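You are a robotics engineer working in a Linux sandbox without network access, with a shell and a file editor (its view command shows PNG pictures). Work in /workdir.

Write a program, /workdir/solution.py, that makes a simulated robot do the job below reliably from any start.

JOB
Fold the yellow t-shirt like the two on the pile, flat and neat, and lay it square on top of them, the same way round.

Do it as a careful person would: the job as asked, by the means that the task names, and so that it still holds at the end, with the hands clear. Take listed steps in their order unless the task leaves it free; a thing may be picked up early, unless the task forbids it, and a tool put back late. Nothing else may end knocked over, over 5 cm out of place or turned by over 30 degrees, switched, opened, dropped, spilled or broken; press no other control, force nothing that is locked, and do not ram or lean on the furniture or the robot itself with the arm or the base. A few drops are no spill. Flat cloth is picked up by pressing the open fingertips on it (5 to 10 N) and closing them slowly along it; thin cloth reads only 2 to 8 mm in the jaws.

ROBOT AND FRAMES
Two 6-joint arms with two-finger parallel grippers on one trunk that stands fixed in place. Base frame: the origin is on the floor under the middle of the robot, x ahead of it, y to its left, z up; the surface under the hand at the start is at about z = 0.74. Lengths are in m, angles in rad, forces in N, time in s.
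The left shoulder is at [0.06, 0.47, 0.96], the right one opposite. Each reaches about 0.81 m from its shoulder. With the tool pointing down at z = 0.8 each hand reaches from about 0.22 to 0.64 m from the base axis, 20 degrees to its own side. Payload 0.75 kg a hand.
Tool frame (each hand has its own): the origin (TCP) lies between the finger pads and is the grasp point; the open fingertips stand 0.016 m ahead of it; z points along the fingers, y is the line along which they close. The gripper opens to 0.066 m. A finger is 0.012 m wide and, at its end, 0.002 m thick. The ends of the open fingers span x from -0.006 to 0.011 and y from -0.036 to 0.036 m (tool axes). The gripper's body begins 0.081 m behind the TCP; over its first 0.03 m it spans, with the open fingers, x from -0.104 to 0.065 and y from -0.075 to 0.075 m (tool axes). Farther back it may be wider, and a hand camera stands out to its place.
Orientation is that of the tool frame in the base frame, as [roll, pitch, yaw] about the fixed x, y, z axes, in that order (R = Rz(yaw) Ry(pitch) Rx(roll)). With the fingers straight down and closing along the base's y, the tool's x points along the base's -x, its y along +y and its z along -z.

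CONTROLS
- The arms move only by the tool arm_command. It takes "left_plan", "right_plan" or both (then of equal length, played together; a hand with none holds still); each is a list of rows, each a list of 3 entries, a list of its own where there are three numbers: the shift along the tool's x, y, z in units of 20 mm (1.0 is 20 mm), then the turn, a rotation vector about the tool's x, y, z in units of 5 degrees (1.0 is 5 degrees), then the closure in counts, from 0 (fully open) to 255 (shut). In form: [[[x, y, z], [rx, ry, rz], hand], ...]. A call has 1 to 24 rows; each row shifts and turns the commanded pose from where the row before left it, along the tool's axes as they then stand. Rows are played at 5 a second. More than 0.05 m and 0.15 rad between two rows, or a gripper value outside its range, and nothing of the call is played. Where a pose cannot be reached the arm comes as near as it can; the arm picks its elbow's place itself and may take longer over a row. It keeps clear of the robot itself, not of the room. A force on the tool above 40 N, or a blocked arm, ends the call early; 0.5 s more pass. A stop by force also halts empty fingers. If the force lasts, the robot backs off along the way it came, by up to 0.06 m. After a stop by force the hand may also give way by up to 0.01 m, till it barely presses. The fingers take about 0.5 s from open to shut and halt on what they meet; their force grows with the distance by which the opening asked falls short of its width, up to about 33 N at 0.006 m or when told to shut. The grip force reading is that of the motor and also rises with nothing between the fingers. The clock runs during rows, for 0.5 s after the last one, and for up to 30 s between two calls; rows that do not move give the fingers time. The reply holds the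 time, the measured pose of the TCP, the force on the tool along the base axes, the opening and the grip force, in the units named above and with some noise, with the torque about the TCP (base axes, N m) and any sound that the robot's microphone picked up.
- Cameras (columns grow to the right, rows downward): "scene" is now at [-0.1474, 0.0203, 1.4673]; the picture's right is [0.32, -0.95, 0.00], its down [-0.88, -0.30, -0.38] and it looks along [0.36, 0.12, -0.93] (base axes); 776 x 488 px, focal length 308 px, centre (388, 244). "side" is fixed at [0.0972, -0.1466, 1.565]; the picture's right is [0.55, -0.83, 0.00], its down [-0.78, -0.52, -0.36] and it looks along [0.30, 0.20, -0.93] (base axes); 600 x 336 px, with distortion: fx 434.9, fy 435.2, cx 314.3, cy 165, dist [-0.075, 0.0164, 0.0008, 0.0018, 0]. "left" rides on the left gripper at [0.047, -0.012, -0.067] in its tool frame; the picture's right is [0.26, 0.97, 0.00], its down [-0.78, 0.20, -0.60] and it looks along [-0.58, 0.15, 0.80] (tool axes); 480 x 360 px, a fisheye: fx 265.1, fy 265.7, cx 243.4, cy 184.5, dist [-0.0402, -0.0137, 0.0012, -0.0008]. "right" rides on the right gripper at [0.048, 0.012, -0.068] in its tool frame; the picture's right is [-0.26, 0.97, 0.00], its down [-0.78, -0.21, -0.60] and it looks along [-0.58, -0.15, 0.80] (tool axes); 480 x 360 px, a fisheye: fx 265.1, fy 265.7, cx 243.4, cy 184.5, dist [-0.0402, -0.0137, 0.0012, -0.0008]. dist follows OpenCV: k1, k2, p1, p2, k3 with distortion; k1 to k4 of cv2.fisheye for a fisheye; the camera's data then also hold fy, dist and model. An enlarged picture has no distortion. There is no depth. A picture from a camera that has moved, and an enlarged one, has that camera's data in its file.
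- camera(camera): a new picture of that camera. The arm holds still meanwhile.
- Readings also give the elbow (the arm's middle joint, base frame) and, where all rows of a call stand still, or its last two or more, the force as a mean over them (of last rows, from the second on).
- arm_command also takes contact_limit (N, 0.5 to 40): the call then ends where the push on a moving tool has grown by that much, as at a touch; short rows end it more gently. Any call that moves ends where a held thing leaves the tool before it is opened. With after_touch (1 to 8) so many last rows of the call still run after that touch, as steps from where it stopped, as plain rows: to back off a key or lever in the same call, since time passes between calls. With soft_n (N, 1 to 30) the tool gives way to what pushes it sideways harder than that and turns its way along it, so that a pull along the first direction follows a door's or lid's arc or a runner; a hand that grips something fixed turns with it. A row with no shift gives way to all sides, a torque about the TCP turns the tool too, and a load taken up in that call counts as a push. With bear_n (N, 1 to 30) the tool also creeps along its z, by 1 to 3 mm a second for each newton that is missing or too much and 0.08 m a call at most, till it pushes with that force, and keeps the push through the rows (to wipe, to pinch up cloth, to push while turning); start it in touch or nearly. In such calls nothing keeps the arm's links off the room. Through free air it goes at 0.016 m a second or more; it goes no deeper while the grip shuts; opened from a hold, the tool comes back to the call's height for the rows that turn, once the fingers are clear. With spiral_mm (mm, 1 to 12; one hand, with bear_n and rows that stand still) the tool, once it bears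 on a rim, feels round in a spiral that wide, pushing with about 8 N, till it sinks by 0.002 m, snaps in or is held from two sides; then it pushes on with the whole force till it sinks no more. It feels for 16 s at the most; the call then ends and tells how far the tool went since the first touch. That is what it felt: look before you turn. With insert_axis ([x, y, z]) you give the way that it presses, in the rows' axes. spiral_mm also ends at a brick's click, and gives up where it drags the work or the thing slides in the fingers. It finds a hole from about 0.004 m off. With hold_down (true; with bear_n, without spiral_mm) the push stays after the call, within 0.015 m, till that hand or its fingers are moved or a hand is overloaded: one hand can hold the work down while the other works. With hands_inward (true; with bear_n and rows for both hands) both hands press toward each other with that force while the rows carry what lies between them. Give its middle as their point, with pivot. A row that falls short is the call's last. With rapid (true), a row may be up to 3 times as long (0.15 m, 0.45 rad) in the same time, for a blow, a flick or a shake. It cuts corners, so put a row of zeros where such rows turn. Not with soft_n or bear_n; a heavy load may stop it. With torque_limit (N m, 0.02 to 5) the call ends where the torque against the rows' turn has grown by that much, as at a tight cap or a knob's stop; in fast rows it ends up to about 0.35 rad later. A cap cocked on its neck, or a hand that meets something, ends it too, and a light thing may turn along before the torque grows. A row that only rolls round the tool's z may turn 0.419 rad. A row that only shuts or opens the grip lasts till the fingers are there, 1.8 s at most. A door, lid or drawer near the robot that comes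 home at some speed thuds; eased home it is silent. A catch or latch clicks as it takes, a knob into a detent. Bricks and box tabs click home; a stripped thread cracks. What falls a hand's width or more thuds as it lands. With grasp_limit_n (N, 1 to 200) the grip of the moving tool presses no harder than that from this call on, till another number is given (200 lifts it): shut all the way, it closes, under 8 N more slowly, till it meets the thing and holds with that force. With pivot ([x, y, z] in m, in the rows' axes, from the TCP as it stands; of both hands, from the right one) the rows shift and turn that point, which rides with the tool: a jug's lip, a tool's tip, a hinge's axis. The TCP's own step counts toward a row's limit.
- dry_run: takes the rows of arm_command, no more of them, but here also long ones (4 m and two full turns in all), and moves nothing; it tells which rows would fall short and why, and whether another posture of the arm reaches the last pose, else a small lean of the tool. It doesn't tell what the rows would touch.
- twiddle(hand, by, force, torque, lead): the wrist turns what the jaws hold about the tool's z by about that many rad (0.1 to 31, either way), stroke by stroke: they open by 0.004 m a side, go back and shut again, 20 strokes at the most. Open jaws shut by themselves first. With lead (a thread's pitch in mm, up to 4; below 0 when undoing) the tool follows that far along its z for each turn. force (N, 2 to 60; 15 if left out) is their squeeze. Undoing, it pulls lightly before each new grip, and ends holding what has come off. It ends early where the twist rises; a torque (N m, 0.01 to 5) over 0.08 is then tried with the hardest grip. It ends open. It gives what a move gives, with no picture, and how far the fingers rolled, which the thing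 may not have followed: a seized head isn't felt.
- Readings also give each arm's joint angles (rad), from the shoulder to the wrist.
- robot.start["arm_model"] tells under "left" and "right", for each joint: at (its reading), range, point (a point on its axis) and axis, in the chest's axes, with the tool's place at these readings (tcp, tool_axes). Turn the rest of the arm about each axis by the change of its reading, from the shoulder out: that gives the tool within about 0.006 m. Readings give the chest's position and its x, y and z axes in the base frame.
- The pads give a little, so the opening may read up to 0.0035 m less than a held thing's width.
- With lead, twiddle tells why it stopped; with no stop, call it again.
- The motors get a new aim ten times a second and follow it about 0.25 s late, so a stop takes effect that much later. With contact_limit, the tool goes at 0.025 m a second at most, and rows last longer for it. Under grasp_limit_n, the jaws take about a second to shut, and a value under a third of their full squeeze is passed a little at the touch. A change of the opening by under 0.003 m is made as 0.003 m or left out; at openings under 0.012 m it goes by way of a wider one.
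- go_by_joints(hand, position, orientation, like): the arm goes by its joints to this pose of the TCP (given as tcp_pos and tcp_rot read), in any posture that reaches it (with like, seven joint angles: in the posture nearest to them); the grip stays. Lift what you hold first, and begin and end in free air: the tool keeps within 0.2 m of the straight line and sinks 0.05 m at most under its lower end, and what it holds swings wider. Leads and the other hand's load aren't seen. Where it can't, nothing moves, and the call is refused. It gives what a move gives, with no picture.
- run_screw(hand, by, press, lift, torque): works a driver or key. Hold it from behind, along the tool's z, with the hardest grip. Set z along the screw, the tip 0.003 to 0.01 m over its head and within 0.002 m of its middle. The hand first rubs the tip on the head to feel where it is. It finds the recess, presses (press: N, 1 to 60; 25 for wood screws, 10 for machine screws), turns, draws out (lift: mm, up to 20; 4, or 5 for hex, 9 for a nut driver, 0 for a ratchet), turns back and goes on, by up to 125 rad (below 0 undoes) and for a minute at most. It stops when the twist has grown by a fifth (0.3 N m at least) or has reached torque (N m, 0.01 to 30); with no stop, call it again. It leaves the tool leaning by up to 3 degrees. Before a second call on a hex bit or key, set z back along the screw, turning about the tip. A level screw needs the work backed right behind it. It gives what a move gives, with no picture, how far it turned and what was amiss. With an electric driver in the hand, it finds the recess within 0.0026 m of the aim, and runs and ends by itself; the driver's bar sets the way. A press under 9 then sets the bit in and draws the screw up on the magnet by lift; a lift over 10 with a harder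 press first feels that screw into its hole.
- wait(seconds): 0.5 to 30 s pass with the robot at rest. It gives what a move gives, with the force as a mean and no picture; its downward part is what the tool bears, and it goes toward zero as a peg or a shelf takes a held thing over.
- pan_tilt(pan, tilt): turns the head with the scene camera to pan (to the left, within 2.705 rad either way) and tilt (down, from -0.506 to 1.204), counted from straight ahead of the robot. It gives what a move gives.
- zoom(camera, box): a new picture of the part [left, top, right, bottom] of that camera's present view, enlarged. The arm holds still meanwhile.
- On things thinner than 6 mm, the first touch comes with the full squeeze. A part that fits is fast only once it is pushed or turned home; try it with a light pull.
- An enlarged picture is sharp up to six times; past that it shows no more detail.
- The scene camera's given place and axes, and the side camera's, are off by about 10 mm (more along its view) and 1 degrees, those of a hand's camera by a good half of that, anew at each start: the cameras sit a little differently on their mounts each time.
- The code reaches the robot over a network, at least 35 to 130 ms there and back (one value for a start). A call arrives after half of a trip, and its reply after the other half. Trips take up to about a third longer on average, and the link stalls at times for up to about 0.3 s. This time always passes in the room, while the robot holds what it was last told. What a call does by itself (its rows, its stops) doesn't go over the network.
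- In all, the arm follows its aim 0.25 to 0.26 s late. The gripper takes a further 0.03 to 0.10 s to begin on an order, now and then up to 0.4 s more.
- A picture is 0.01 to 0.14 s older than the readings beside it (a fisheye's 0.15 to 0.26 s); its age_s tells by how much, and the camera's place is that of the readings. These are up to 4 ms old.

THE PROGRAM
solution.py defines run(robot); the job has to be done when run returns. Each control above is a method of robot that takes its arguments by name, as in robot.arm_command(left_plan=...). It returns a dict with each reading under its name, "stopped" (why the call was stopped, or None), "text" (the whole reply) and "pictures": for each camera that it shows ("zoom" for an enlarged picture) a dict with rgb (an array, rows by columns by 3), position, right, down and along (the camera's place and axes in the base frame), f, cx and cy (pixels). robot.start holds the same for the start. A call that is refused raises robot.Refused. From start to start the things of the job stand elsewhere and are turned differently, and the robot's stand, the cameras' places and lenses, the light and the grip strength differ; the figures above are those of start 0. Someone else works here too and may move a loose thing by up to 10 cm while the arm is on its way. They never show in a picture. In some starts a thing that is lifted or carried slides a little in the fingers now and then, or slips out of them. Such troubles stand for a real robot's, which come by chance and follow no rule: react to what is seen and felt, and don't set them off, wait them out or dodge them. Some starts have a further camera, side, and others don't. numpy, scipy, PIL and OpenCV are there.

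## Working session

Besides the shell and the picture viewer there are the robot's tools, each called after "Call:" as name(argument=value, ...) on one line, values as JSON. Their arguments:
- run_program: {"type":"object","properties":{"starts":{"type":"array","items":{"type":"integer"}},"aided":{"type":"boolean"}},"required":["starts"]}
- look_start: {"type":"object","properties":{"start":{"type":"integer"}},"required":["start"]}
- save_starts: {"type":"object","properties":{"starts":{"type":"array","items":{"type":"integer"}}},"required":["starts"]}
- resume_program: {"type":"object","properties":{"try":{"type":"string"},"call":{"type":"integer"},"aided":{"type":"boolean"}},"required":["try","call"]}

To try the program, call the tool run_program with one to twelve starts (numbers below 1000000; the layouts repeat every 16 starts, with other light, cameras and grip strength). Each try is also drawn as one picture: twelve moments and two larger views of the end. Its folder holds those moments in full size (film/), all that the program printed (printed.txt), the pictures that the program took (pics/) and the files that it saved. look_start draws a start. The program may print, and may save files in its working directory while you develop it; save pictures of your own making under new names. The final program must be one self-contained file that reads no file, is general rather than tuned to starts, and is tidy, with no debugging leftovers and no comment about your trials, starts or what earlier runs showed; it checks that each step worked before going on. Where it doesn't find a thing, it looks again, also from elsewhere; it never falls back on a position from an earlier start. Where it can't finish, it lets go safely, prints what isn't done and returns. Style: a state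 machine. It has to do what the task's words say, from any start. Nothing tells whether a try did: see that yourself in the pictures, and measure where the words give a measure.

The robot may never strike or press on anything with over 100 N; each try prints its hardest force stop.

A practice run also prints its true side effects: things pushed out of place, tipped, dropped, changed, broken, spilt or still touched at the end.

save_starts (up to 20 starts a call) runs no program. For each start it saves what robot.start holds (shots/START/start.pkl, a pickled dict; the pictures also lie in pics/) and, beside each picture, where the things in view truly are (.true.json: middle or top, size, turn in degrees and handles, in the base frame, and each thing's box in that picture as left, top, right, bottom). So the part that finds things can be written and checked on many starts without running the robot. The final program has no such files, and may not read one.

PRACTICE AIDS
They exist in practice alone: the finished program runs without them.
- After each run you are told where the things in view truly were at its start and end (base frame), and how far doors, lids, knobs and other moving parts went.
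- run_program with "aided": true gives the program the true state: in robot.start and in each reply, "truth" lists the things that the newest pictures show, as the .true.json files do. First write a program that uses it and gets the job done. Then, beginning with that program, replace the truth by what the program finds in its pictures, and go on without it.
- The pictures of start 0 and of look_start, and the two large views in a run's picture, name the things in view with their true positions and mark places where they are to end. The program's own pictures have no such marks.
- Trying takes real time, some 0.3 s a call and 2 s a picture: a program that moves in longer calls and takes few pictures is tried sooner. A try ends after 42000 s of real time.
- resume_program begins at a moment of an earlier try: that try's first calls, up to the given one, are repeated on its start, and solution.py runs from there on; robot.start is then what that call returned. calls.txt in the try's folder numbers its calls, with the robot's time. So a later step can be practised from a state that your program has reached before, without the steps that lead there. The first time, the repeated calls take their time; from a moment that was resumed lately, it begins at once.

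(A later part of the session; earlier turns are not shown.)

```bash
cd /workdir; sed -n 1,420p dev/src/f_machine.py
```

```text
# ---------------------------------------------------------------- the job

PARKED = {"left": Waypoint(at([0.24, 0.5], 0.27), tool_rotation(-0.7, 0.3)),
          "right": Waypoint(at([0.24, -0.5], 0.27), tool_rotation(0.7, 0.3))}
HEAD_POSES = ((0.0, 0.85), (0.0, 1.0), (-0.25, 0.9), (0.25, 0.9))
PRESS_FORCE = 12.0                              # how hard a pinching hand presses
PRESS_DEPTHS = (0.006, 0.011)                   # and how far under the table it may aim for that
RETRY_ROLLS = (0.0, 0.06, -0.06, 0.11)          # a pinch misses where the hand leans and one finger stays in the air
SLEEVE_SPAN = 0.39
DEEP_PLEAT = 0.095                              # so much shorter, a laid shirt may hide a pleat under its shoulders
STRIP_WIDTHS = (0.142, 0.171)                   # between which a good strip's width lies
RETUCKED_WIDER = 0.005                          # so much wider may a strip be each time that it is tucked again
# How far the hands pitch inward for a strip's width: that keeps its tucked sides from swinging out.
TOE_IN = ((0.147, 0.17), (0.15, 0.6))
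SIZE_TOLERANCE, STICKING_TOLERANCE = 0.025, 0.015
MOST_FAILURES, MOST_OPENINGS, MOST_TUCKS, MOST_PUSHES = 8, 10, 5, 3


def letting_go(tip, way, sweep=0.025, opening=0.022):
    """Waypoints that open the fingers a little, stroke the pinched edge flat along way, and rise."""
    return [Waypoint(tip + np.r_[way * sweep * share, rise], None, opening)
            for share, rise in ((0.15, 0.0), (0.45, 0.0), (0.8, 0.0), (1.0, 0.01), (1.0, 0.04), (1.0, 0.08))]


class Folder:
    """The state machine: each state is a method that returns the next one."""

    def __init__(self, robot):
        self.robot = robot
        self.arms = Arms(robot)
        self.head_poses, self.choices = itertools.cycle(HEAD_POSES), itertools.cycle((max, min))
        self.overview = self.correction = self.table = None
        self.pile = self.shift = self.home = None   # the pile, how it is to be slid, and where it stood before
        self.shirt = self.frame = self.collar = self.open_sides = self.ends = self.width = self.print_area = None
        self.spot = self.span = self.side = self.rots = None    # how the hands lay what they hold
        self.lookout = self.assess              # the state that looks again after a failure
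        self.wanted = ()                        # the choices of grips that were out of reach
        self.failures = self.openings = self.tucks = self.pushes = 0
        self.way = self.last_way = None         # by what the shirt is to hang, and by what it last hung
        self.seemed_moved = self.was_drawn_out = self.held_pleat = self.may_retuck = self.is_stacked = False
        self.undone = "the shirt is not folded"

    # ------------------------------------------------------------ looking

    def zoom(self, corners):
        """An enlarged picture that holds these points."""
        view = View(self.overview, self.correction)
        pixels = view.pixel(corners)
        limit = np.array(view.rgb.shape[1::-1]) - 1
        box = np.r_[np.clip(pixels.min(0), 0, limit - 20), np.clip(pixels.max(0), 20, limit)]
        picture = self.robot.zoom(camera="scene", box=[int(edge) for edge in box])["pictures"]["zoom"]
        return View(picture, self.correction)

    def zoom_on(self, centre, half, height=0.0):
        return self.zoom([at(centre + half * np.array([i, j]), height) for i in (-1, 1) for j in (-1, 1)])

    def zoom_on_table(self):
        return self.zoom([at([x, y], 0.0) for x, y in ((0.35, 0.66), (0.35, -0.66), (0.12, 0.0), (1.0, 0.0))])

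    def park(self, hands=HANDS, opening=0.032):
        tips = {hand: self.arms.aim[hand].tip for hand in hands}
        for hand in filter(self.arms.is_twisted, hands):
            self.lift(max(tips[hand][2] - TABLE_Z, 0.17), [hand])
            self.arms.go_by_joints(hand, PARKED[hand])
            tips[hand] = PARKED[hand].tip
        self.arms.move({hand: [Waypoint(at(tip, max(tip[2] - TABLE_Z, 0.1))), PARKED[hand]._replace(opening=opening)]
                        for hand, tip in tips.items()})

    def pile_in(self, wide):
        rough = find_pile(wide, [0.5, 0.0], 0.65, 0.003)
        return rough and find_pile(self.zoom_on(rough.frame.origin, 0.16, 0.03), rough.frame.origin, 0.17, 0.00125)

    def see_pile(self, wide):
        """Finds the pile anew, unless the shirt hides a part of it where it was last seen."""
        pile = self.pile_in(wide)
        if self.pile and depth_in(self.pile.corners(), self.shirt.outline).max() > 0:
            pile = pile if pile and (self.pile.size - pile.size).max() < 0.01 else self.pile
        if not pile:
            raise NotFound("the pile is not in view")
        self.pile, self.shift = pile, fetching_shift(self.table, pile)

    def look(self, height=0.004):
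        """Takes the hands out of the way and finds the shirt anew."""
        self.park()
        wide = self.zoom_on_table()
        outline = Shirt(Plan(wide, [0.5, 0.0], 0.65, 0.004, height)).outline
        centre, half = (outline.min(0) + outline.max(0)) / 2, np.ptp(outline, axis=0).max() / 2 + 0.05
        self.shirt = Shirt(Plan(self.zoom_on(centre, half - 0.02, height), centre, half, 0.00125, height))
        show(self)  #D
        return wide

    def see_packet(self):
        """The folded shirt as it lies on the pile."""
        self.look(PILE_HEIGHT + PACKET_HEIGHT / 2)
        return Box(true_outline(self.shirt.plan, self.shirt.outline, PACKET_HEIGHT), self.pile.frame.v)

    def sight_fingertips(self, wide, clearance, x, half):
        """Shows both shut hands to the camera against bare table, near x and half to each side."""
        middles = np.array([[x + dx, y] for dx in np.arange(0, 0.11, 0.02) for y in (0.03, 0.07, -0.02, -0.07, -0.12)])
        tips = np.array([[at(middle + [0, side * half], 0.12) for side in SIDES] for middle in middles])
        bare = np.minimum(clearance(wide.place(wide.pixel(tips), 0.0)).min(1), 0.06)
        reach = np.min([best_margin(hand, tips[:, i, :2], 0.0) for i, hand in enumerate(HANDS)], 0)
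        tips = tips[(bare + np.minimum(reach - 0.02, 0) * 10).argmax()]
        self.arms.move({hand: [Waypoint(tip, tool_rotation(-side * 1.25, 0.6), 0.0)]
                        for hand, side, tip in zip(HANDS, SIDES, tips)})
        view = self.zoom_on(tips.mean(0)[:2], half + 0.1, 0.12)
        pixels = {hand: find_fingertip(view, self.arms.measured(hand)) for hand in HANDS}
        return [(hand, self.arms.measured(hand).tip, view.picture, pixel)
                for hand, pixel in pixels.items() if pixel is not None]

    # ------------------------------------------------------------ handling

    def for_both(self, grips):
        """Two grips, each given to the hand that is better placed for it."""
        choices = [dict(zip(HANDS, order)) for order in (grips, grips[::-1])]
        choices = [c for c in choices if (c["left"].meet - c["right"].meet)[1] > -0.03]
        rated = [(choose_postures(choice, self.pile), choice) for choice in choices]
        rated = [(cost_of(postures.values()), choice) for postures, choice in rated if postures]
        if not rated:
            raise OutOfReach(*choices)
        return min(rated, key=lambda item: item[0])[1]

    def pinch(self, grips):
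        """Pinches up the cloth, after a last look that it still lies there."""
        chosen = choose_postures(grips, self.pile)
        if not chosen:
            raise OutOfReach(grips)
        log("   pinch", *[f"{h} meet {grips[h].meet} place {p.place} cost {p.cost:.2f} fingers {p.rot.apply(UP)} y {p.rot.apply([0, 1, 0])}" for h, p in chosen.items()])  #D
        self.arms.move({hand: [Waypoint(at(place, 0.09), rot, grips[hand].width), Waypoint(at(place, 0.045), rot)]
                        for hand, (_, place, rot) in chosen.items()})
        old = self.shirt.plan
        self.seemed_moved = not self.seemed_moved and self.shirt.has_moved(
            Plan(self.zoom_on(old.centre, old.half), old.centre, old.half, 0.002, old.height))
        if self.seemed_moved:
            raise StepFailed("the shirt seems to have been moved")
        drift = {hand: 0.7 * self.arms.lag(hand)[:2] for hand in grips}
        strokes = dict.fromkeys(grips)
        for retry, roll in enumerate(RETRY_ROLLS):
            shifts = {hand: retry * grips[hand].step - drift[hand] for hand in strokes
                      if not self.arms.holds(hand, grips[hand].least)}
            if not shifts:
                break
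            if retry:
                log("   RETRY", list(shifts))  #D
                rots = {hand: Rotation.from_rotvec(np.r_[left_of(grips[hand].across), 0.0] * roll) * chosen[hand].rot
                        for hand in shifts}
                self.press({hand: strokes[hand][::-1] for hand in shifts}, 0.016)
                self.arms.move({hand: [Waypoint(None, rot, grips[hand].width)] for hand, rot in rots.items()})
            self.touch_down({hand: at(chosen[hand].place + shift, grips[hand].width / 2 * np.sin(grips[hand].roll))
                             for hand, shift in shifts.items()})
            log("   roll", *[f"{h} {np.degrees(self.arms.measured(h).rot.apply([0, 1, 0])[2] * np.sign(self.arms.measured(h).rot.apply([0, 1, 0])[:2] @ grips[h].across)):.1f} T{self.arms.reading[h + '_ft_torque']}" for h in shifts])  #D
            strokes = {hand: self.shutting(hand, grips[hand].meet + shift, grips[hand].roll)
                       for hand, shift in shifts.items()}
            self.press(strokes, 0.03)
        self.check_hold(grips)

    def touch_down(self, tips):
        """Lowers open fingers in small steps until each hand bears on the table."""
        arms = self.arms
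        for rises in ((0.02, 0.012, 0.007), (0.002,), (-0.002,), (-0.007,), (-0.012,), (-0.017,)):
            with contextlib.suppress(StepFailed):
                arms.move({hand: [Waypoint(tip + rise * UP) for rise in rises] for hand, tip in tips.items()})
            tips = {hand: tip for hand, tip in tips.items()
                    if rises[-1] > 0 and arms.lag(hand)[2] < 0.009 and arms.bearing(hand) < 9
                    or arms.height(hand) > 0.01 and arms.bearing(hand) < 3.5}

    def pressing_level(self, hand):
        """The height to aim for so that a hand that has touched down presses; the less low, the stiffer the arm."""
        lag, bearing = self.arms.lag(hand)[2], self.arms.bearing(hand)
        depth = np.clip(PRESS_FORCE * max(lag, 0.003) / max(bearing, 1), *PRESS_DEPTHS)
        log(f"   depth {hand} {depth:.4f}")  #D
        return self.arms.height(hand) - max(depth, lag + 0.001 * (6 - max(bearing, 0)))

    def shutting(self, hand, meet, roll):
        """Waypoints that press the fingertips down and shut them toward meet."""
        start, _, opening = self.arms.aim[hand]
        level, sinking = self.pressing_level(hand), opening / 2 * np.sin(roll) - 0.003
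        return [Waypoint(at(meet * share + start[:2] * (1 - share), level - sinking * share),
                         opening=opening * (1 - share))
                for share in (0.0, 0.0, 0.0, 0.2, 0.4, 0.6, 0.8, 1.0)]

    def press(self, strokes, height):
        """Plays strokes along the table and rises; where the force gets too high, the rest is played more lightly."""
        for relief in (0.0, 0.003, 0.006):
            with contextlib.suppress(StepFailed):
                return self.arms.move({hand: [point._replace(tip=point.tip + relief * UP) for point in stroke]
                                       + [Waypoint(at(stroke[-1].tip, height))] for hand, stroke in strokes.items()})
            done = min(np.argmin([abs(point.opening - self.arms.measured(hand).opening) for point in stroke])
                       for hand, stroke in strokes.items())
            strokes = {hand: stroke[done:] for hand, stroke in strokes.items()}
        raise StepFailed("the fingers could not be pressed on the cloth")

    def slide(self, hand, path):
        """Presses the open fingertips on the cloth and takes it along through poses, each given as (place, rot)."""
        place, rot = path[0]
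        self.arms.move({hand: [Waypoint(at(place, 0.11), rot, 0.06), Waypoint(at(place, 0.045))]})
        self.touch_down({hand: at(place, 0.0)})
        level = self.pressing_level(hand) + 0.002
        self.arms.move({hand: [Waypoint(at(place, level), rot) for place, rot in path]}, 0.08)
        self.lift(0.1, [hand])

    def check_hold(self, hands=HANDS):
        for hand in hands:
            if not self.arms.holds(hand):
                raise StepFailed(f"the {hand} hand holds no cloth")

    def lift(self, height, hands=HANDS):
        self.arms.move({hand: [Waypoint(at(self.arms.aim[hand].tip, height))] for hand in hands})

    def let_go(self, ways, **how):
        self.arms.move({hand: letting_go(self.arms.aim[hand].tip, way, **how) for hand, way in ways.items()})

    def carry(self, path, hands=HANDS):
        """The hands, their span apart across the spot's axis, go through (v, height) along it."""
        spot, routes = self.spot, {}
        for (hand, side), own in zip(sides_for(spot.v).items(), SIDES):
            rot = tool_rotation(angle_of(-side * spot.u) + own * 0.17, 0.35)
            routes[hand] = [Waypoint(at(spot.world([side * self.span / 2, v]), height), rot) for v, height in path]
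        self.arms.move({hand: routes[hand] for hand in hands})

    def along_crease(self, path, speed=0.24):
        """The hands at the crease's ends go through (u, height), each given for both or for each of them."""
        routes = {}
        for i, (hand, end) in enumerate(zip(self.rots, (-1, 1))):
            v = CREASE_MIDDLE + end * self.span / 2
            own = [[np.broadcast_to(value, 2)[i] for value in point] for point in path]
            routes[hand] = [Waypoint(at(self.spot.world([self.side * u, v]), height), self.rots[hand])
                            for u, height in own]
        self.arms.move(routes, speed)
        self.check_hold()

    def let_go_crease(self):
        outward = 1.5 * self.side * self.spot.u
        self.let_go({hand: unit(outward + end * self.spot.v) for hand, end in zip(self.rots, (-1, 1))})

    def hold_fold(self, frame, path, speed=0.24, slope=0.0):
        """The hands at the fold go through (v, height) in a frame; slope is how much too high the left one runs."""
        turn = Rotation.from_rotvec(UP * wrap(angle_of(frame.v) - angle_of(self.frame.v)))
        routes = {}
        for (hand, rot), own in zip(self.rots.items(), SIDES):
            u = sides_for(frame.v)[hand] * self.span / 2
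            tips = [at(frame.world([u, v]), height - own * slope / 2) for v, height in path]
            routes[hand] = [Waypoint(tip, swung(hand, tip, turn * rot)) for tip in tips]
        self.arms.move(routes, speed)

    def lift_fold(self):
        self.lookout = self.assess
        self.hold_fold(self.frame, [(HALF_LENGTH, 0.15), (HALF_LENGTH, 0.27)])
        keep(self.zoom_on(self.frame.world([0, .2]), 0.14, 0.17).rgb, "packet")  #D

    def lay_fold(self, frame, level, lookout):
        """Lays what hangs by its fold down on a level over the table, collar first, and lets go."""
        path = [(v, level + height) for v, height in STACK]
        self.hold_fold(frame, path[:STACK_TOUCH])
        keep(self.zoom_on(frame.origin, 0.16, 0.15).rgb, "over")  #D
        self.check_hold()
        slope = self.arms.height("left") - self.arms.height("right")
        try:
            self.hold_fold(frame, path[STACK_TOUCH:], 0.15, slope)
        except StepFailed:
            if min(map(self.arms.height, HANDS)) > level + 0.07:
                raise
        keep(self.zoom_on(frame.origin, 0.15, 0.06).rgb, "laid")  #D
        self.lookout = lookout
        self.let_go({hand: side * frame.u for hand, side in sides_for(frame.v).items()}, sweep=0.045, opening=0.03)

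    def push_pile(self, goal):
        """Slides the pile sideways to a goal frame with the open fingertips of the nearer hand, low on its side."""
        frame = self.pile.frame
        across, along = frame.local(goal.origin)
        side, hand = np.sign(across), nearer_hand(frame.origin)
        contact = -np.array([side, np.clip(along / abs(across), -0.3, 0.3)]) * (self.pile.size[0] / 2 + 0.004)

        def beside(frame, gap, height):
            return at(frame.world(contact - [side * gap, 0.0]), height)

        ahead = azimuth(hand, beside(frame, 0.0, 0.0))
        halfway = tool_rotation(ahead + wrap(angle_of(side * frame.u) - ahead) / 2, 0.5)
        first, last = (tool_rotation(angle_of(side * each.u), 0.5) for each in (frame, goal))
        self.pushes += 1
        self.arms.move({hand: [Waypoint(beside(frame, 0.05, 0.2), halfway, 0.06),
                               Waypoint(beside(frame, 0.05, 0.11), first), Waypoint(beside(frame, 0.05, 0.02))]})
        pushed = Waypoint(beside(goal, 0.0, 0.007), last)
        self.arms.move({hand: [Waypoint(beside(frame, 0.04, 0.007)), pushed, pushed]}, 0.08)
        self.arms.move({hand: [Waypoint(beside(goal, 0.04, 0.025)), Waypoint(beside(goal, 0.05, 0.11)),
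                               Waypoint(beside(goal, 0.05, 0.2), halfway)]})
        self.pile.frame = goal

    # ------------------------------------------------------------ states: opening the shirt

    def survey(self):
        """Finds the table, then sets the camera right by where it sees the fingertips."""
        pan, tilt = next(self.head_poses)
        self.robot.pan_tilt(pan=pan, tilt=tilt)
        self.park(opening=0.0)
        self.overview = self.robot.camera(camera="scene")["pictures"]["scene"]
        self.correction = np.zeros(6)
        wide = self.zoom_on_table()
        plan = Plan(wide, [0.5, 0.0], 0.65, 0.004, 0.0)
        pile = find_pile(wide, [0.5, 0.0], 0.65, 0.003)
        if not pile:
            raise NotFound("the pile is not in view")
        table = find_table(plan, pile.frame.origin)
        room = plan.cell * ndimage.distance_transform_edt(plan.fill(table) & (yellow_mask(plan) + blue_mask(plan) == 0))
        sightings = []
        for x, half in ((0.52, 0.11), (0.36, 0.13), (0.45, 0.09), (0.3, 0.1)):
            sightings += self.sight_fingertips(wide, lambda xy: plan.read(room, xy), x, half)
            solution = solve_camera(sightings)
            if solution:
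                self.correction, offsets = solution
                self.arms.shift_readings(offsets)
                corners = wide.pixel([at(corner, 0.0) for corner in table])
                self.table = View(wide.picture, self.correction).place(corners, 0.0)
                return self.lookout
        raise NotFound("the fingertips were not seen clearly")

    def assess(self):
        """Sees whether the shirt lies open and face up, with its hem and collar free."""
        self.lookout = self.assess
        self.see_pile(self.look())
        hem = self.shirt.match(HEM_PATTERN)
        log(f"   hem {hem.score:.2f} area {self.shirt.area:.3f} print", self.shirt.shows_print, "frame", hem.frame.origin, hem.frame.v)  #D
        is_upright = (self.shirt.chest() or hem.frame).v @ hem.frame.v > 0.5
        self.frame = hem.frame if hem.score > 0.7 and self.shirt.area > 0.048 and is_upright else None
        if self.frame:
            collar = self.shirt.collar(hem.frame)
            log(f"   collar {collar.score:.4f} at", hem.frame.local(collar.frame.origin), collar.frame.v)  #D
            self.collar, self.open_sides = collar.frame, SIDES
            if self.held_pleat and hem.frame.local(collar.frame.origin)[1] > DEEP_PLEAT:
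                self.held_pleat, self.way = False, "hem"
                return self.hang_by_hem
            if collar.score > 0.005 and self.shirt.shows_print and self.shirt.area > 0.06:
                return self.hang_by_crease
        return self.choose_opening

    def choose_opening(self):
        """Chooses the best way to hang a shirt that does not lie open, but not the same way twice running."""
        self.openings += 1
        if not has_room(self.table, self.pile, self.shift):
            raise GiveUp("the hands reach too little of the table to fold the shirt beside the pile")
        if self.openings > MOST_OPENINGS:
            raise GiveUp("the shirt could not be spread flat, so it is not folded")
        shirt = self.shirt
        corners = shirt.neighbouring_corners(next(self.choices)) if self.was_drawn_out else shirt.limb_ends()
        ways = {"hem": (self.frame, self.hang_by_hem),
                "sleeves": (shirt.sleeve_ends(self.frame), self.hang_by_ends),
                "chest": (shirt.chest_ends(), self.hang_by_ends),
                "collar": (shirt.collar_end(), self.hang_by_collar),
                "corners": (corners, self.hang_by_ends)}
        self.way = next((way for way, (ends, _) in ways.items() if ends and way != self.last_way), None)
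        self.way = forced_way(self, ways)  #D
        log("   way", self.way, [way for way, (ends, _) in ways.items() if ends])  #D
        self.ends, state = ways.get(self.way, (None, self.open_heap))
        return state

    def take_up(self, grips):
        """Pinches up the shirt in the chosen way."""
        self.pinch(grips)
        self.last_way, self.was_drawn_out = self.way, False

    def open_heap(self):
        """Takes the shirt by its two far ends; of the nearer one, which is seen better, it takes less."""
        grips = [end_grip(end, out, depth) for (end, out), depth in zip(self.shirt.far_ends(), (0.01, 0.015))]
        self.take_up(self.for_both(grips))
        return self.spread

    def hang_by_ends(self):
        """Takes the shirt by the ends of its sleeves, or by two other corners that lie free."""
        self.take_up(self.for_both([edge_grip(end, self.shirt.way_out(end), 0.022) for end in self.ends]))
        return self.spread

    def hang_by_collar(self):
        """Hangs the shirt from one hand at its collar, so that what is rolled under falls free, and lays it down.

        It comes to lie face up where the hand takes it from its own side, as seen from the hem.
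        """
        grip, options = edge_grip(*self.ends, 0.022), []
        for hand, side in zip(HANDS, SIDES):
            for cost, _, rot in postures_for(hand, grip, self.pile)[:1]:
                options.append((cost + 10 * (side * left_of(grip.across) @ rot.apply(UP)[:2] > 0), hand))
        if not options:
            raise OutOfReach(*({hand: grip} for hand in HANDS))
        _, hand = min(options)
        self.take_up({hand: grip})
        self.spot = opening_spot(self.table, self.pile, SLEEVE_SPAN)
        self.span = 2.5 * max(0.07 - best_margin(hand, self.spot.origin, 0.02), 0.0)
        self.lift(0.15, [hand])
        self.carry(LAY_BY_COLLAR[:2], [hand])
        keep(self.zoom_on(self.spot.world([0, -0.25]), 0.25, 0.25).rgb, "hang"); log("   collar options", options)  #D
        self.check_hold([hand])
        self.carry(LAY_BY_COLLAR[2:], [hand])
        self.let_go({hand: self.spot.v})
        return self.assess

    def spread(self):
        """Draws the hands apart in the air; where the shirt is taut too soon, slack lets it fall open."""
        self.spot = opening_spot(self.table, self.pile, SLEEVE_SPAN)
        log("   spot", self.spot.origin, self.spot.v)  #D
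        self.span = np.clip(self.arms.span(), 0.24, SLEEVE_SPAN)
        self.lift(0.13)
        for _ in range(3):
            self.carry([(-0.25, 0.3), (-0.25, 0.34)])
            while self.span < SLEEVE_SPAN and self.arms.span() > self.span - 0.02:
                self.span = min(self.span + (0.03 if self.arms.span() > self.span - 0.01 else 0.015), SLEEVE_SPAN)
                self.carry([(-0.25, 0.34)])
            keep(self.zoom_on(self.spot.world([0, -0.25]), 0.25, 0.25).rgb, "hang"); log("   span", self.arms.span(), self.span)  #D
            self.check_hold()
            if self.arms.span() > SLEEVE_SPAN - 0.025:
                return self.lay_open
            self.span = 0.24
            self.carry([(-0.25, 0.4), (-0.2, 0.33), (-0.25, 0.4)])
        return self.recover

    def lay_open(self):
        """Lays the hanging shirt on its back, its collar away from the robot."""
        self.carry(LAY_OPEN)
        self.let_go({"left": self.spot.u, "right": -self.spot.u})
        self.was_drawn_out = True
        return self.assess
```

```bash
cd /workdir; sed -n 420,802p dev/src/f_machine.py
```

```text
    def hang_by_hem(self):
        """Hangs the shirt from the corners of its hem, so that its top unfolds, and lays it down again."""
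        frame, grips = self.frame, []
        for side in SIDES:
            place = frame.world([side * HEM_GRIP, self.shirt.end_edge(frame, 1, side * HEM_GRIP) - 0.03])
            grips.append(crease_grip(place, frame.v, -side * frame.u, 0.9))
        self.take_up(self.for_both(grips))
        self.spot, self.span = hem_spot(self.table, self.pile), self.arms.span() + 0.004
        log("   spot", self.spot.origin, self.spot.v, self.span)  #D
        self.lift(0.1)
        self.carry([(0.2, 0.3), (0.12, 0.42)])
        keep(self.zoom_on(self.spot.world([0, 0.15]), 0.25, 0.25).rgb, "hang")  #D
        self.check_hold()
        self.carry([(-0.02, 0.41), (-0.02, 0.38), (0.035, 0.33), (LENGTH - 0.05, 0.04), (LENGTH - 0.02, 0.015)])
        self.let_go({hand: self.spot.v for hand in HANDS})
        return self.assess

    # ------------------------------------------------------------ states: folding the sides under

    def crease_grips(self, slack, side, collar_hand, hem_hand):
        grips = {}
        for hand, frame, end, station in ((collar_hand, self.collar, -1, 0.06),
                                          (hem_hand, self.frame, 1, LENGTH - 0.04)):
            u = side * np.clip(self.shirt.side_edge(frame, side, station, station)[0] - 0.014, 0.055, CREASE)
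            place = frame.world([u, self.shirt.end_edge(frame, end, u) - end * 0.023])
            grips[hand] = crease_grip(place, -side * frame.u, -end * frame.v, slack)
        return grips

    def edge_grips(self, side, collar_hand, hem_hand):
        frame, grips = self.frame, {}
        for hand, end in ((collar_hand, -1), (hem_hand, 1)):
            v = self.shirt.end_edge(frame, end, side * 0.04) - end * 0.035
            place = frame.world([side * (self.shirt.side_edge(frame, side, v, v)[0] - 0.025), v])
            grips[hand] = loose_grip(place, frame.v, -side * frame.u)
        return grips

    def take_lengthwise(self, sides, grips_for, spot_for, worst_spot=np.inf):
        """Pinches both ends of the side that suits the hands best; tells whether there was a way to do so."""
        options = []
        for side, hands in itertools.product(sides, (HANDS, HANDS[::-1])):
            grips = grips_for(side, *hands)
            postures = choose_postures(grips, self.pile)
            if postures and (grips["left"].meet - grips["right"].meet)[1] > -0.1:
                spot, cost = spot_for(self.table, self.pile, side, *hands)
                log("   option", side, hands[0], f"{cost_of(postures.values()):.2f} {cost:.2f}", spot.origin, spot.v)  #D
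                if spot.v @ self.frame.v > 0 and cost < worst_spot:
                    options.append((cost_of(postures.values()) + 10 * cost, side, grips, spot))
        if options:
            _, self.side, grips, self.spot = min(options, key=lambda option: option[0])
            self.pinch(grips)
            turn = Rotation.from_rotvec(UP * wrap(angle_of(self.spot.v) - angle_of(self.frame.v)))
            self.rots = {hand: turn * self.arms.aim[hand].rot for hand in grips}
            self.lookout, self.last_way, self.was_drawn_out = self.assess, None, False
        return bool(options)

    def hang_by_crease(self):
        """Takes the shirt at both ends of the line along which one side is to be folded under."""
        spot_for = functools.partial(strip_spot, pile_shift=self.shift)
        for slack in (CREASE_SLACK, 1.0, 1.5):
            if self.take_lengthwise(self.open_sides, functools.partial(self.crease_grips, slack), spot_for):
                return self.stretch_crease
        return self.choose_opening if self.open_sides == SIDES else self.assess

    def stretch_crease(self):
        """Draws the crease out just over the table, then lets the shirt hang from it and draws it taut."""
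        self.lift(0.08)
        for span in np.linspace(max(self.arms.span(), CREASE_SPAN - 0.054), CREASE_SPAN, 4):
            self.span = span
            self.along_crease([(0.04, 0.08)])
            if self.arms.span() < span - 0.02 and self.openings < MOST_OPENINGS:
                return self.drop_crease
        self.along_crease([(0.04, 0.2), TUCK[0]])
        while self.arms.span() > self.span - 0.014 and self.span < LENGTH - 0.02:
            self.span += 0.014
            self.along_crease(TUCK[:1])
        log("   span", self.arms.span(), "asked", self.span)  #D
        return self.tuck_sides

    def drop_crease(self):
        """Lets go of a crease that is taut too soon: a hand holds a hidden pleat, so the shirt is to be spread anew."""
        self.span, self.openings, self.held_pleat = self.arms.span() - 0.01, self.openings + 1, True
        self.along_crease([(0.01, 0.05), (-0.02, 0.02)])
        self.let_go_crease()
        if self.open_sides != SIDES:
            return self.assess
        self.look()
        self.ends, self.way = self.shirt.widest_points(self.spot), "sleeves"
        return self.hang_by_ends

    def tuck_sides(self):
        """Lays the far side down, the body over it, and the held side under the body."""
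        extra = TUCK_EXTRA if self.open_sides == SIDES else RETUCK_EXTRA
        self.along_crease([(u, height + extra) for u, height in TUCK[1:TUCK_TURN]]
                          + [(u + extra, height) for u, height in TUCK[TUCK_TURN:]], 0.18)
        self.lookout, self.tucks = self.check_strip, self.tucks + 1
        self.may_retuck = self.tucks < MOST_TUCKS
        self.let_go_crease()
        return self.check_strip

    def check_strip(self):
        """Measures the strip; a crooked one is tucked anew."""
        self.see_pile(self.look(0.008))
        box = Box(self.shirt.outline, self.spot.v)
        self.frame = Frame(box.frame.world([0.0, box.frame.local(box.outline)[:, 1].min()]), box.frame.v)
        (self.width, length), self.print_area = box.size, self.shirt.print_area
        edges = np.array([self.shirt.side_edge(self.frame, side, 0.06, LENGTH - 0.04) for side in SIDES])
        log("   strip", box.size, self.frame.origin, self.frame.v, "ends", *[f"{self.shirt.end_edge(self.frame, e, 0.0):.3f}" for e in (-1, 1)])  #D
        for edge in edges: log("   edge", (1000 * edge[::3]).round())  #D
        collar = self.shirt.collar(self.frame); log("   strip collar", collar.score, self.frame.local(collar.frame.origin), "print", self.frame.local(self.shirt.print_centre))  #D
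        if length < LENGTH - 0.05 or self.width > 2 * HALF_WIDTH - 0.05 or not self.shirt.shows_print:
            return self.assess
        bumps = max(from_line(edge).max() for edge in edges)
        off_middle = abs(self.frame.local(self.shirt.print_centre)[0] - PRINT_MIDDLE[0])
        log(f"   bumps {bumps:.3f} off middle {off_middle:.3f}")  #D
        taper = np.ptp(edges.sum(0)); log(f"   taper {taper:.3f}")  #D
        widest = STRIP_WIDTHS[1] + RETUCKED_WIDER * (self.tucks - 1)
        is_good = (STRIP_WIDTHS[0] < self.width < widest and np.ptp(edges.sum(0)) < 0.035
                   and bumps < 0.015 and off_middle < 0.025)
        is_good = is_good and self.tucks >= globals().get("FORCE_TUCKS", 0)  #D
        if self.may_retuck and not is_good:
            return self.hang_by_edge
        self.may_retuck = False
        return self.fetch_pile if np.linalg.norm(self.shift) > 0.01 and self.pushes < MOST_PUSHES else self.take_strip

    def hang_by_edge(self):
        """Takes a crooked strip at both ends of one long edge; where it cannot, the strip stays as it is."""
        if self.take_lengthwise(SIDES, self.edge_grips, unfolding_spot, 0.2):
            return self.unfold_side
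        self.may_retuck = False
        return self.check_strip

    def unfold_side(self):
        """Lets the strip hang from its edge, so that the other side falls open, and lays it down so."""
        self.span = self.arms.span() + 0.03
        self.lift(0.08)
        self.along_crease([(-0.04, 0.22), UNFOLD[0]])
        self.along_crease(UNFOLD[1:], 0.18)
        self.lookout = self.check_side
        self.let_go_crease()
        return self.check_side

    def check_side(self):
        """Sees whether that side lies open and straight; its edge, the collar and the print vote on the middle."""
        self.see_pile(self.look())
        side, frame = -self.side, Box(self.shirt.outline, self.spot.v).frame
        hem = self.shirt.end_edge(frame, 1, 0.0)
        edge = self.shirt.side_edge(frame, side, hem - 0.16, hem - 0.04)
        self.frame = Frame(frame.world([side * (np.median(edge) - HALF_WIDTH), hem - LENGTH]), frame.v)
        collar, score = self.shirt.collar(self.frame)
        middles = self.frame.local([self.frame.origin, collar.origin, self.shirt.print_centre])[:, 0]
        self.collar = Frame(self.frame.world([np.median(middles), 0.0]), frame.v)
        log("   side", (1000 * edge).round(), "collar", score, middles, "area", self.shirt.area)  #D
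        if score > 0.005 and self.shirt.shows_print and np.ptp(edge) < 0.025:
            self.open_sides = [side]
            return self.hang_by_crease
        return self.assess

    # ------------------------------------------------------------ states: stacking

    def fetch_pile(self):
        """Slides the pile to where both hands reach over it."""
        self.home = self.home or self.pile.frame
        self.push_pile(Frame(self.pile.frame.origin + self.shift, self.pile.frame.v))
        return self.check_strip

    def take_strip(self):
        """Takes the strip by both sides at half its length."""
        frame, grips = self.frame, {}
        for slack in (FOLD_SLACK, 2 * FOLD_SLACK):
            for hand, side in sides_for(frame.v).items():
                u = side * (self.shirt.side_edge(frame, side, HALF_LENGTH - 0.01, HALF_LENGTH + 0.01).mean() - 0.023)
                grips[hand] = fold_grip(frame.world([u, HALF_LENGTH]), frame.v, -side * frame.u, slack)
            if choose_postures(grips, self.pile):
                break
        self.pinch(grips)
        self.span = np.linalg.norm(grips["left"].meet - grips["right"].meet) + 0.012
        toe_in = -np.r_[frame.v, 0.0] * np.interp(self.width, *TOE_IN)
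        self.rots = {hand: Rotation.from_rotvec(side * toe_in) * self.arms.aim[hand].rot
                     for hand, side in sides_for(frame.v).items()}
        return self.lay_on_pile if both_reach(self.pile) else self.lay_on_table

    def lay_on_table(self):
        """Folds the strip in half on the table, where only one hand reaches the pile."""
        self.spot = packet_spot(self.table, self.pile, self.frame)
        self.lift_fold()
        self.lay_fold(self.spot, 0.0, self.check_packet)
        return self.check_packet

    def check_packet(self):
        """Measures the folded shirt on the table, and sees whether its fold faces the pile's collar."""
        self.see_pile(self.look(PACKET_HEIGHT / 2))
        packet, pile = Box(true_outline(self.shirt.plan, self.shirt.outline, PACKET_HEIGHT), self.spot.v), self.pile
        log("   packet", packet.size, pile.frame.local(packet.frame.origin), packet.frame.v, "spot", self.spot.origin, self.spot.v)  #D
        if np.abs(packet.size - pile.size).max() > 0.06 or not self.shirt.shows_print:
            return self.assess
        self.frame = packet.frame
        off_place = np.linalg.norm(pile.frame.local(packet.frame.origin) + [0.0, BESIDE_PILE])
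        is_ready = off_place < 0.03 and packet.frame.v @ pile.frame.v > 0.95
        return self.draw_on_pile if is_ready or self.pushes >= MOST_PUSHES else self.slide_packet

    def slide_packet(self):
        """Slides the folded shirt round the pile to that place, under the open fingertips of one hand."""
        hand, frames = nearer_hand(self.pile.frame.origin), way_round(self.pile, self.frame)
        lead = 0.03 * unit(frames[0].local(frames[1].origin))
        middle = frames[len(frames) // 2]
        yaw = azimuth(hand, middle.origin) - angle_of(middle.v)
        self.pushes, self.spot = self.pushes + 1, frames[-1]
        self.slide(hand, [(frame.world(lead), tool_rotation(yaw + angle_of(frame.v), 0.4)) for frame in frames])
        return self.check_packet

    def draw_on_pile(self):
        """Takes the folded shirt by the middle of its fold and draws it onto the pile; hanging, it would pleat."""
        pile, hand = self.pile.frame, nearer_hand(self.pile.frame.origin)
        frame = Frame(self.frame.origin, pile.v)
        u = np.mean([side * self.shirt.side_edge(frame, side, 0.02, 0.06) for side in SIDES])
        self.pinch({hand: packet_grip(frame.world([u, self.shirt.end_edge(frame, 1, u)]), frame.v)})
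        self.lift(0.07, [hand])
        self.arms.move({hand: [Waypoint(at(pile.world([0.0, v]), PILE_HEIGHT + height)) for v, height in DRAW]}, 0.12)
        keep(self.zoom_on(pile.origin, 0.15, 0.06).rgb, "laid")  #D
        self.check_hold([hand])
        self.lookout = self.check_pile
        self.let_go({hand: pile.v}, sweep=0.03, opening=0.04)
        return self.flatten

    def lay_on_pile(self):
        """Lifts the shirt, so that it hangs folded in half, and lays it on the pile where that is seen now."""
        self.lift_fold()
        seen = self.pile_in(self.zoom_on_table())
        if seen and np.abs(seen.size - self.pile.size).max() < 0.01 and seen.frame.v @ self.pile.frame.v > 0.8:
            log("   pile again", seen.frame.origin - self.pile.frame.origin)  #D
            if np.linalg.norm(seen.frame.origin - self.pile.frame.origin) > 0.015:
                self.pile = seen
        self.lay_fold(self.pile.frame, PILE_HEIGHT, self.check_pile)
        return self.flatten

    def flatten(self):
        """Pats down the ridge that the fingers have left along the fold."""
        frame, hand = self.pile.frame, nearer_hand(self.pile.frame.origin)
        side = sides_for(frame.v)[hand]
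        self.park(set(HANDS) - {hand})
        rot = tool_rotation(angle_of(-side * frame.u), STEEPEST_PITCH if both_reach(self.pile) else 0.3)
        pats = [Waypoint(at(frame.world([side * u, RIDGE]), PILE_HEIGHT + height), rot)
                for u in (0.06, -0.06, -0.025, 0.025) for height in (0.07, 0.009, 0.009, 0.07)]
        self.arms.move({hand: [Waypoint(pats[0].tip + 0.05 * UP, rot)]})
        self.arms.move({hand: pats}, 0.12)
        return self.check_pile

    def check_pile(self):
        """Measures the folded shirt against the pile."""
        packet, pile = self.see_packet(), self.pile
        low, high = extent_of(packet.outline, pile.frame) - extent_of(pile.outline, pile.frame)
        sticking_out = -depth_in(packet.corners(), packet.outline).min()
        log("   result size", high - low, "low", low, "high", high, "turn", np.degrees(wrap(angle_of(packet.frame.v) - angle_of(pile.frame.v))).round(), f"out {sticking_out:.3f}")  #D
        log_packet(self)  #D
        off_middle = abs(packet.frame.local(self.shirt.print_centre)[0])
        self.is_stacked, self.undone = True, None
        if np.abs([low, high, high - low]).max() > SIZE_TOLERANCE:
            self.undone = "the folded shirt does not lie square on the pile"
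        is_pleated = self.shirt.print_area < 0.8 * self.print_area
        log('   print', self.shirt.print_area / self.print_area)  #D
        if sticking_out > STICKING_TOLERANCE or is_pleated or off_middle > SIZE_TOLERANCE:
            self.undone = "the shirt on the pile is not folded neatly"
        return self.finish

    def finish(self):
        """Takes the hands away, once the pile stands where it stood."""
        self.lookout = self.finish
        if self.home:
            self.pushes = 0
            return self.return_pile
        self.park()
        return None

    def return_pile(self):
        """Slides the pile back, and again while it is seen beside its place."""
        home, self.home = self.home, None
        self.push_pile(home)
        if self.is_stacked:
            self.pile.frame = self.see_packet().frame
        else:
            self.see_pile(self.look())
        across, along = np.abs(self.pile.frame.local(home.origin))
        log("   home", self.pile.frame.local(home.origin), np.degrees(wrap(angle_of(home.v) - angle_of(self.pile.frame.v))))  #D
        if across > max(0.025, along) and self.pushes < MOST_PUSHES:
            self.home = home
            return self.return_pile
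        if np.hypot(across, along) > 0.05:
            self.undone = self.undone or "the pile is not back in its place"
        return self.finish

    # ------------------------------------------------------------ states: when a step has failed

    def slide_shirt(self):
        """Slides the shirt under the open fingertips of one hand: a heap by its middle, a flat one by its front."""
        shift = sliding_shift(self.wanted, self.shirt.outline, self.table, self.pile)
        log("   slide", shift)  #D
        if shift is None:
            return self.draw_out
        frame, options = Frame(self.shirt.centre, shift), []
        front = self.shirt.end_edge(frame, 1, 0.0) - 0.04 if self.shirt.area > 0.045 else 0.0
        for back, hand in itertools.product(np.arange(0, front + 0.06, 0.02), HANDS):
            place = frame.world([0.0, front - back])
            start, end = (postures_for(hand, loose_grip(xy, frame.u, frame.v), self.pile)
                          for xy in (place, place + shift))
            if start and end:
                options.append((start[0].cost + end[0].cost + 40 * back, hand, start[0]))
        if not options:
            return self.draw_out
        _, hand, (_, place, rot) = min(options, key=lambda option: option[0])
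        self.slide(hand, [(place, rot), (place + 1.1 * shift, rot)])
        return self.lookout

    def draw_out(self):
        """Lifts the shirt with one hand, by an end that this hand reaches well."""
        options = []
        for end, hand in itertools.product(self.shirt.outline[::8], HANDS):
            grip = edge_grip(end, self.shirt.way_out(end), 0.022)
            for posture in postures_for(hand, grip, self.pile)[:1]:
                options.append((posture.cost - 15 * np.linalg.norm(end - self.shirt.centre), hand, grip))
        if not options:
            raise GiveUp("the shirt lies beyond the reach of both hands, so it is not folded")
        _, hand, grip = min(options, key=lambda option: option[0])
        self.lookout = self.assess
        self.pinch({hand: grip})
        self.lift(0.15, [hand])
        return self.recover

    def recover(self):
        """Lays down slack what hangs from the hands, drawn out over the table; one hand, unless they stand abreast."""
        hanging = [hand for hand in HANDS if self.arms.holds(hand) and self.arms.height(hand) > 0.1]
        if not hanging or not self.pile:
            return self.release
        self.spot = opening_spot(self.table, self.pile, SLEEVE_SPAN)
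        ahead, abreast, _ = self.arms.aim["left"].tip - self.arms.aim["right"].tip
        if len(hanging) == 2 and abreast > abs(ahead):
            self.span = self.arms.span() - 0.04
            self.carry([(-0.27, 0.32), (-0.22, 0.2), (-0.06, 0.025)])
        else:
            holder = max(hanging, key=lambda hand: self.arms.aim[hand].tip[0])
            self.park(set(HANDS) - {holder})
            for span, place in ((-0.15, (-0.1, 0.36)), (SLEEVE_SPAN, (-0.06, 0.025))):
                self.span = span
                self.carry([place], [holder])
        return self.release

    def release(self):
        """Opens both hands, takes them away, and looks again unless too much has failed."""
        for hand, side in zip(HANDS, SIDES):
            tip = self.arms.aim[hand].tip + [0.0, 0.025 * side, 0.03]
            raised = at(tip, max(tip[2] - TABLE_Z, 0.15))
            with contextlib.suppress(StepFailed):
                self.arms.move({hand: [Waypoint(opening=0.032), Waypoint(tip), Waypoint(raised)]})
        for hand in HANDS:
            self.arms.go_by_joints(hand, PARKED[hand])
        if self.failures >= MOST_FAILURES:
            return self.finish
        return self.lookout if self.table is not None else self.survey

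    def run(self):
        state = self.survey
        state = getattr(self, 'first', state)  #D
        while state and self.failures < MOST_FAILURES + 3:
            try:
                checkpoint(self, state)  #D
                state = state()
            except GiveUp as reason:
                self.undone, state = str(reason), self.finish
            except Exception as failure:        # whatever it was, the hands have to let go safely
                log("   FAILED", failure, '' if isinstance(failure, StepFailed) else __import__('traceback').format_exc())  #D
                print(f"{state.__name__} failed: {failure}")
                self.failures += 1
                if isinstance(failure, NotFound):
                    self.table = None
                if isinstance(failure, OutOfReach) and self.failures < MOST_FAILURES:
                    self.wanted, state = failure.choices, self.slide_shirt
                else:
                    state = self.release if state == self.recover else self.recover
        print(f"Not done: {self.undone}." if self.undone else "The shirt lies folded on the pile.")


def run(robot):
    Folder(robot).run()
```

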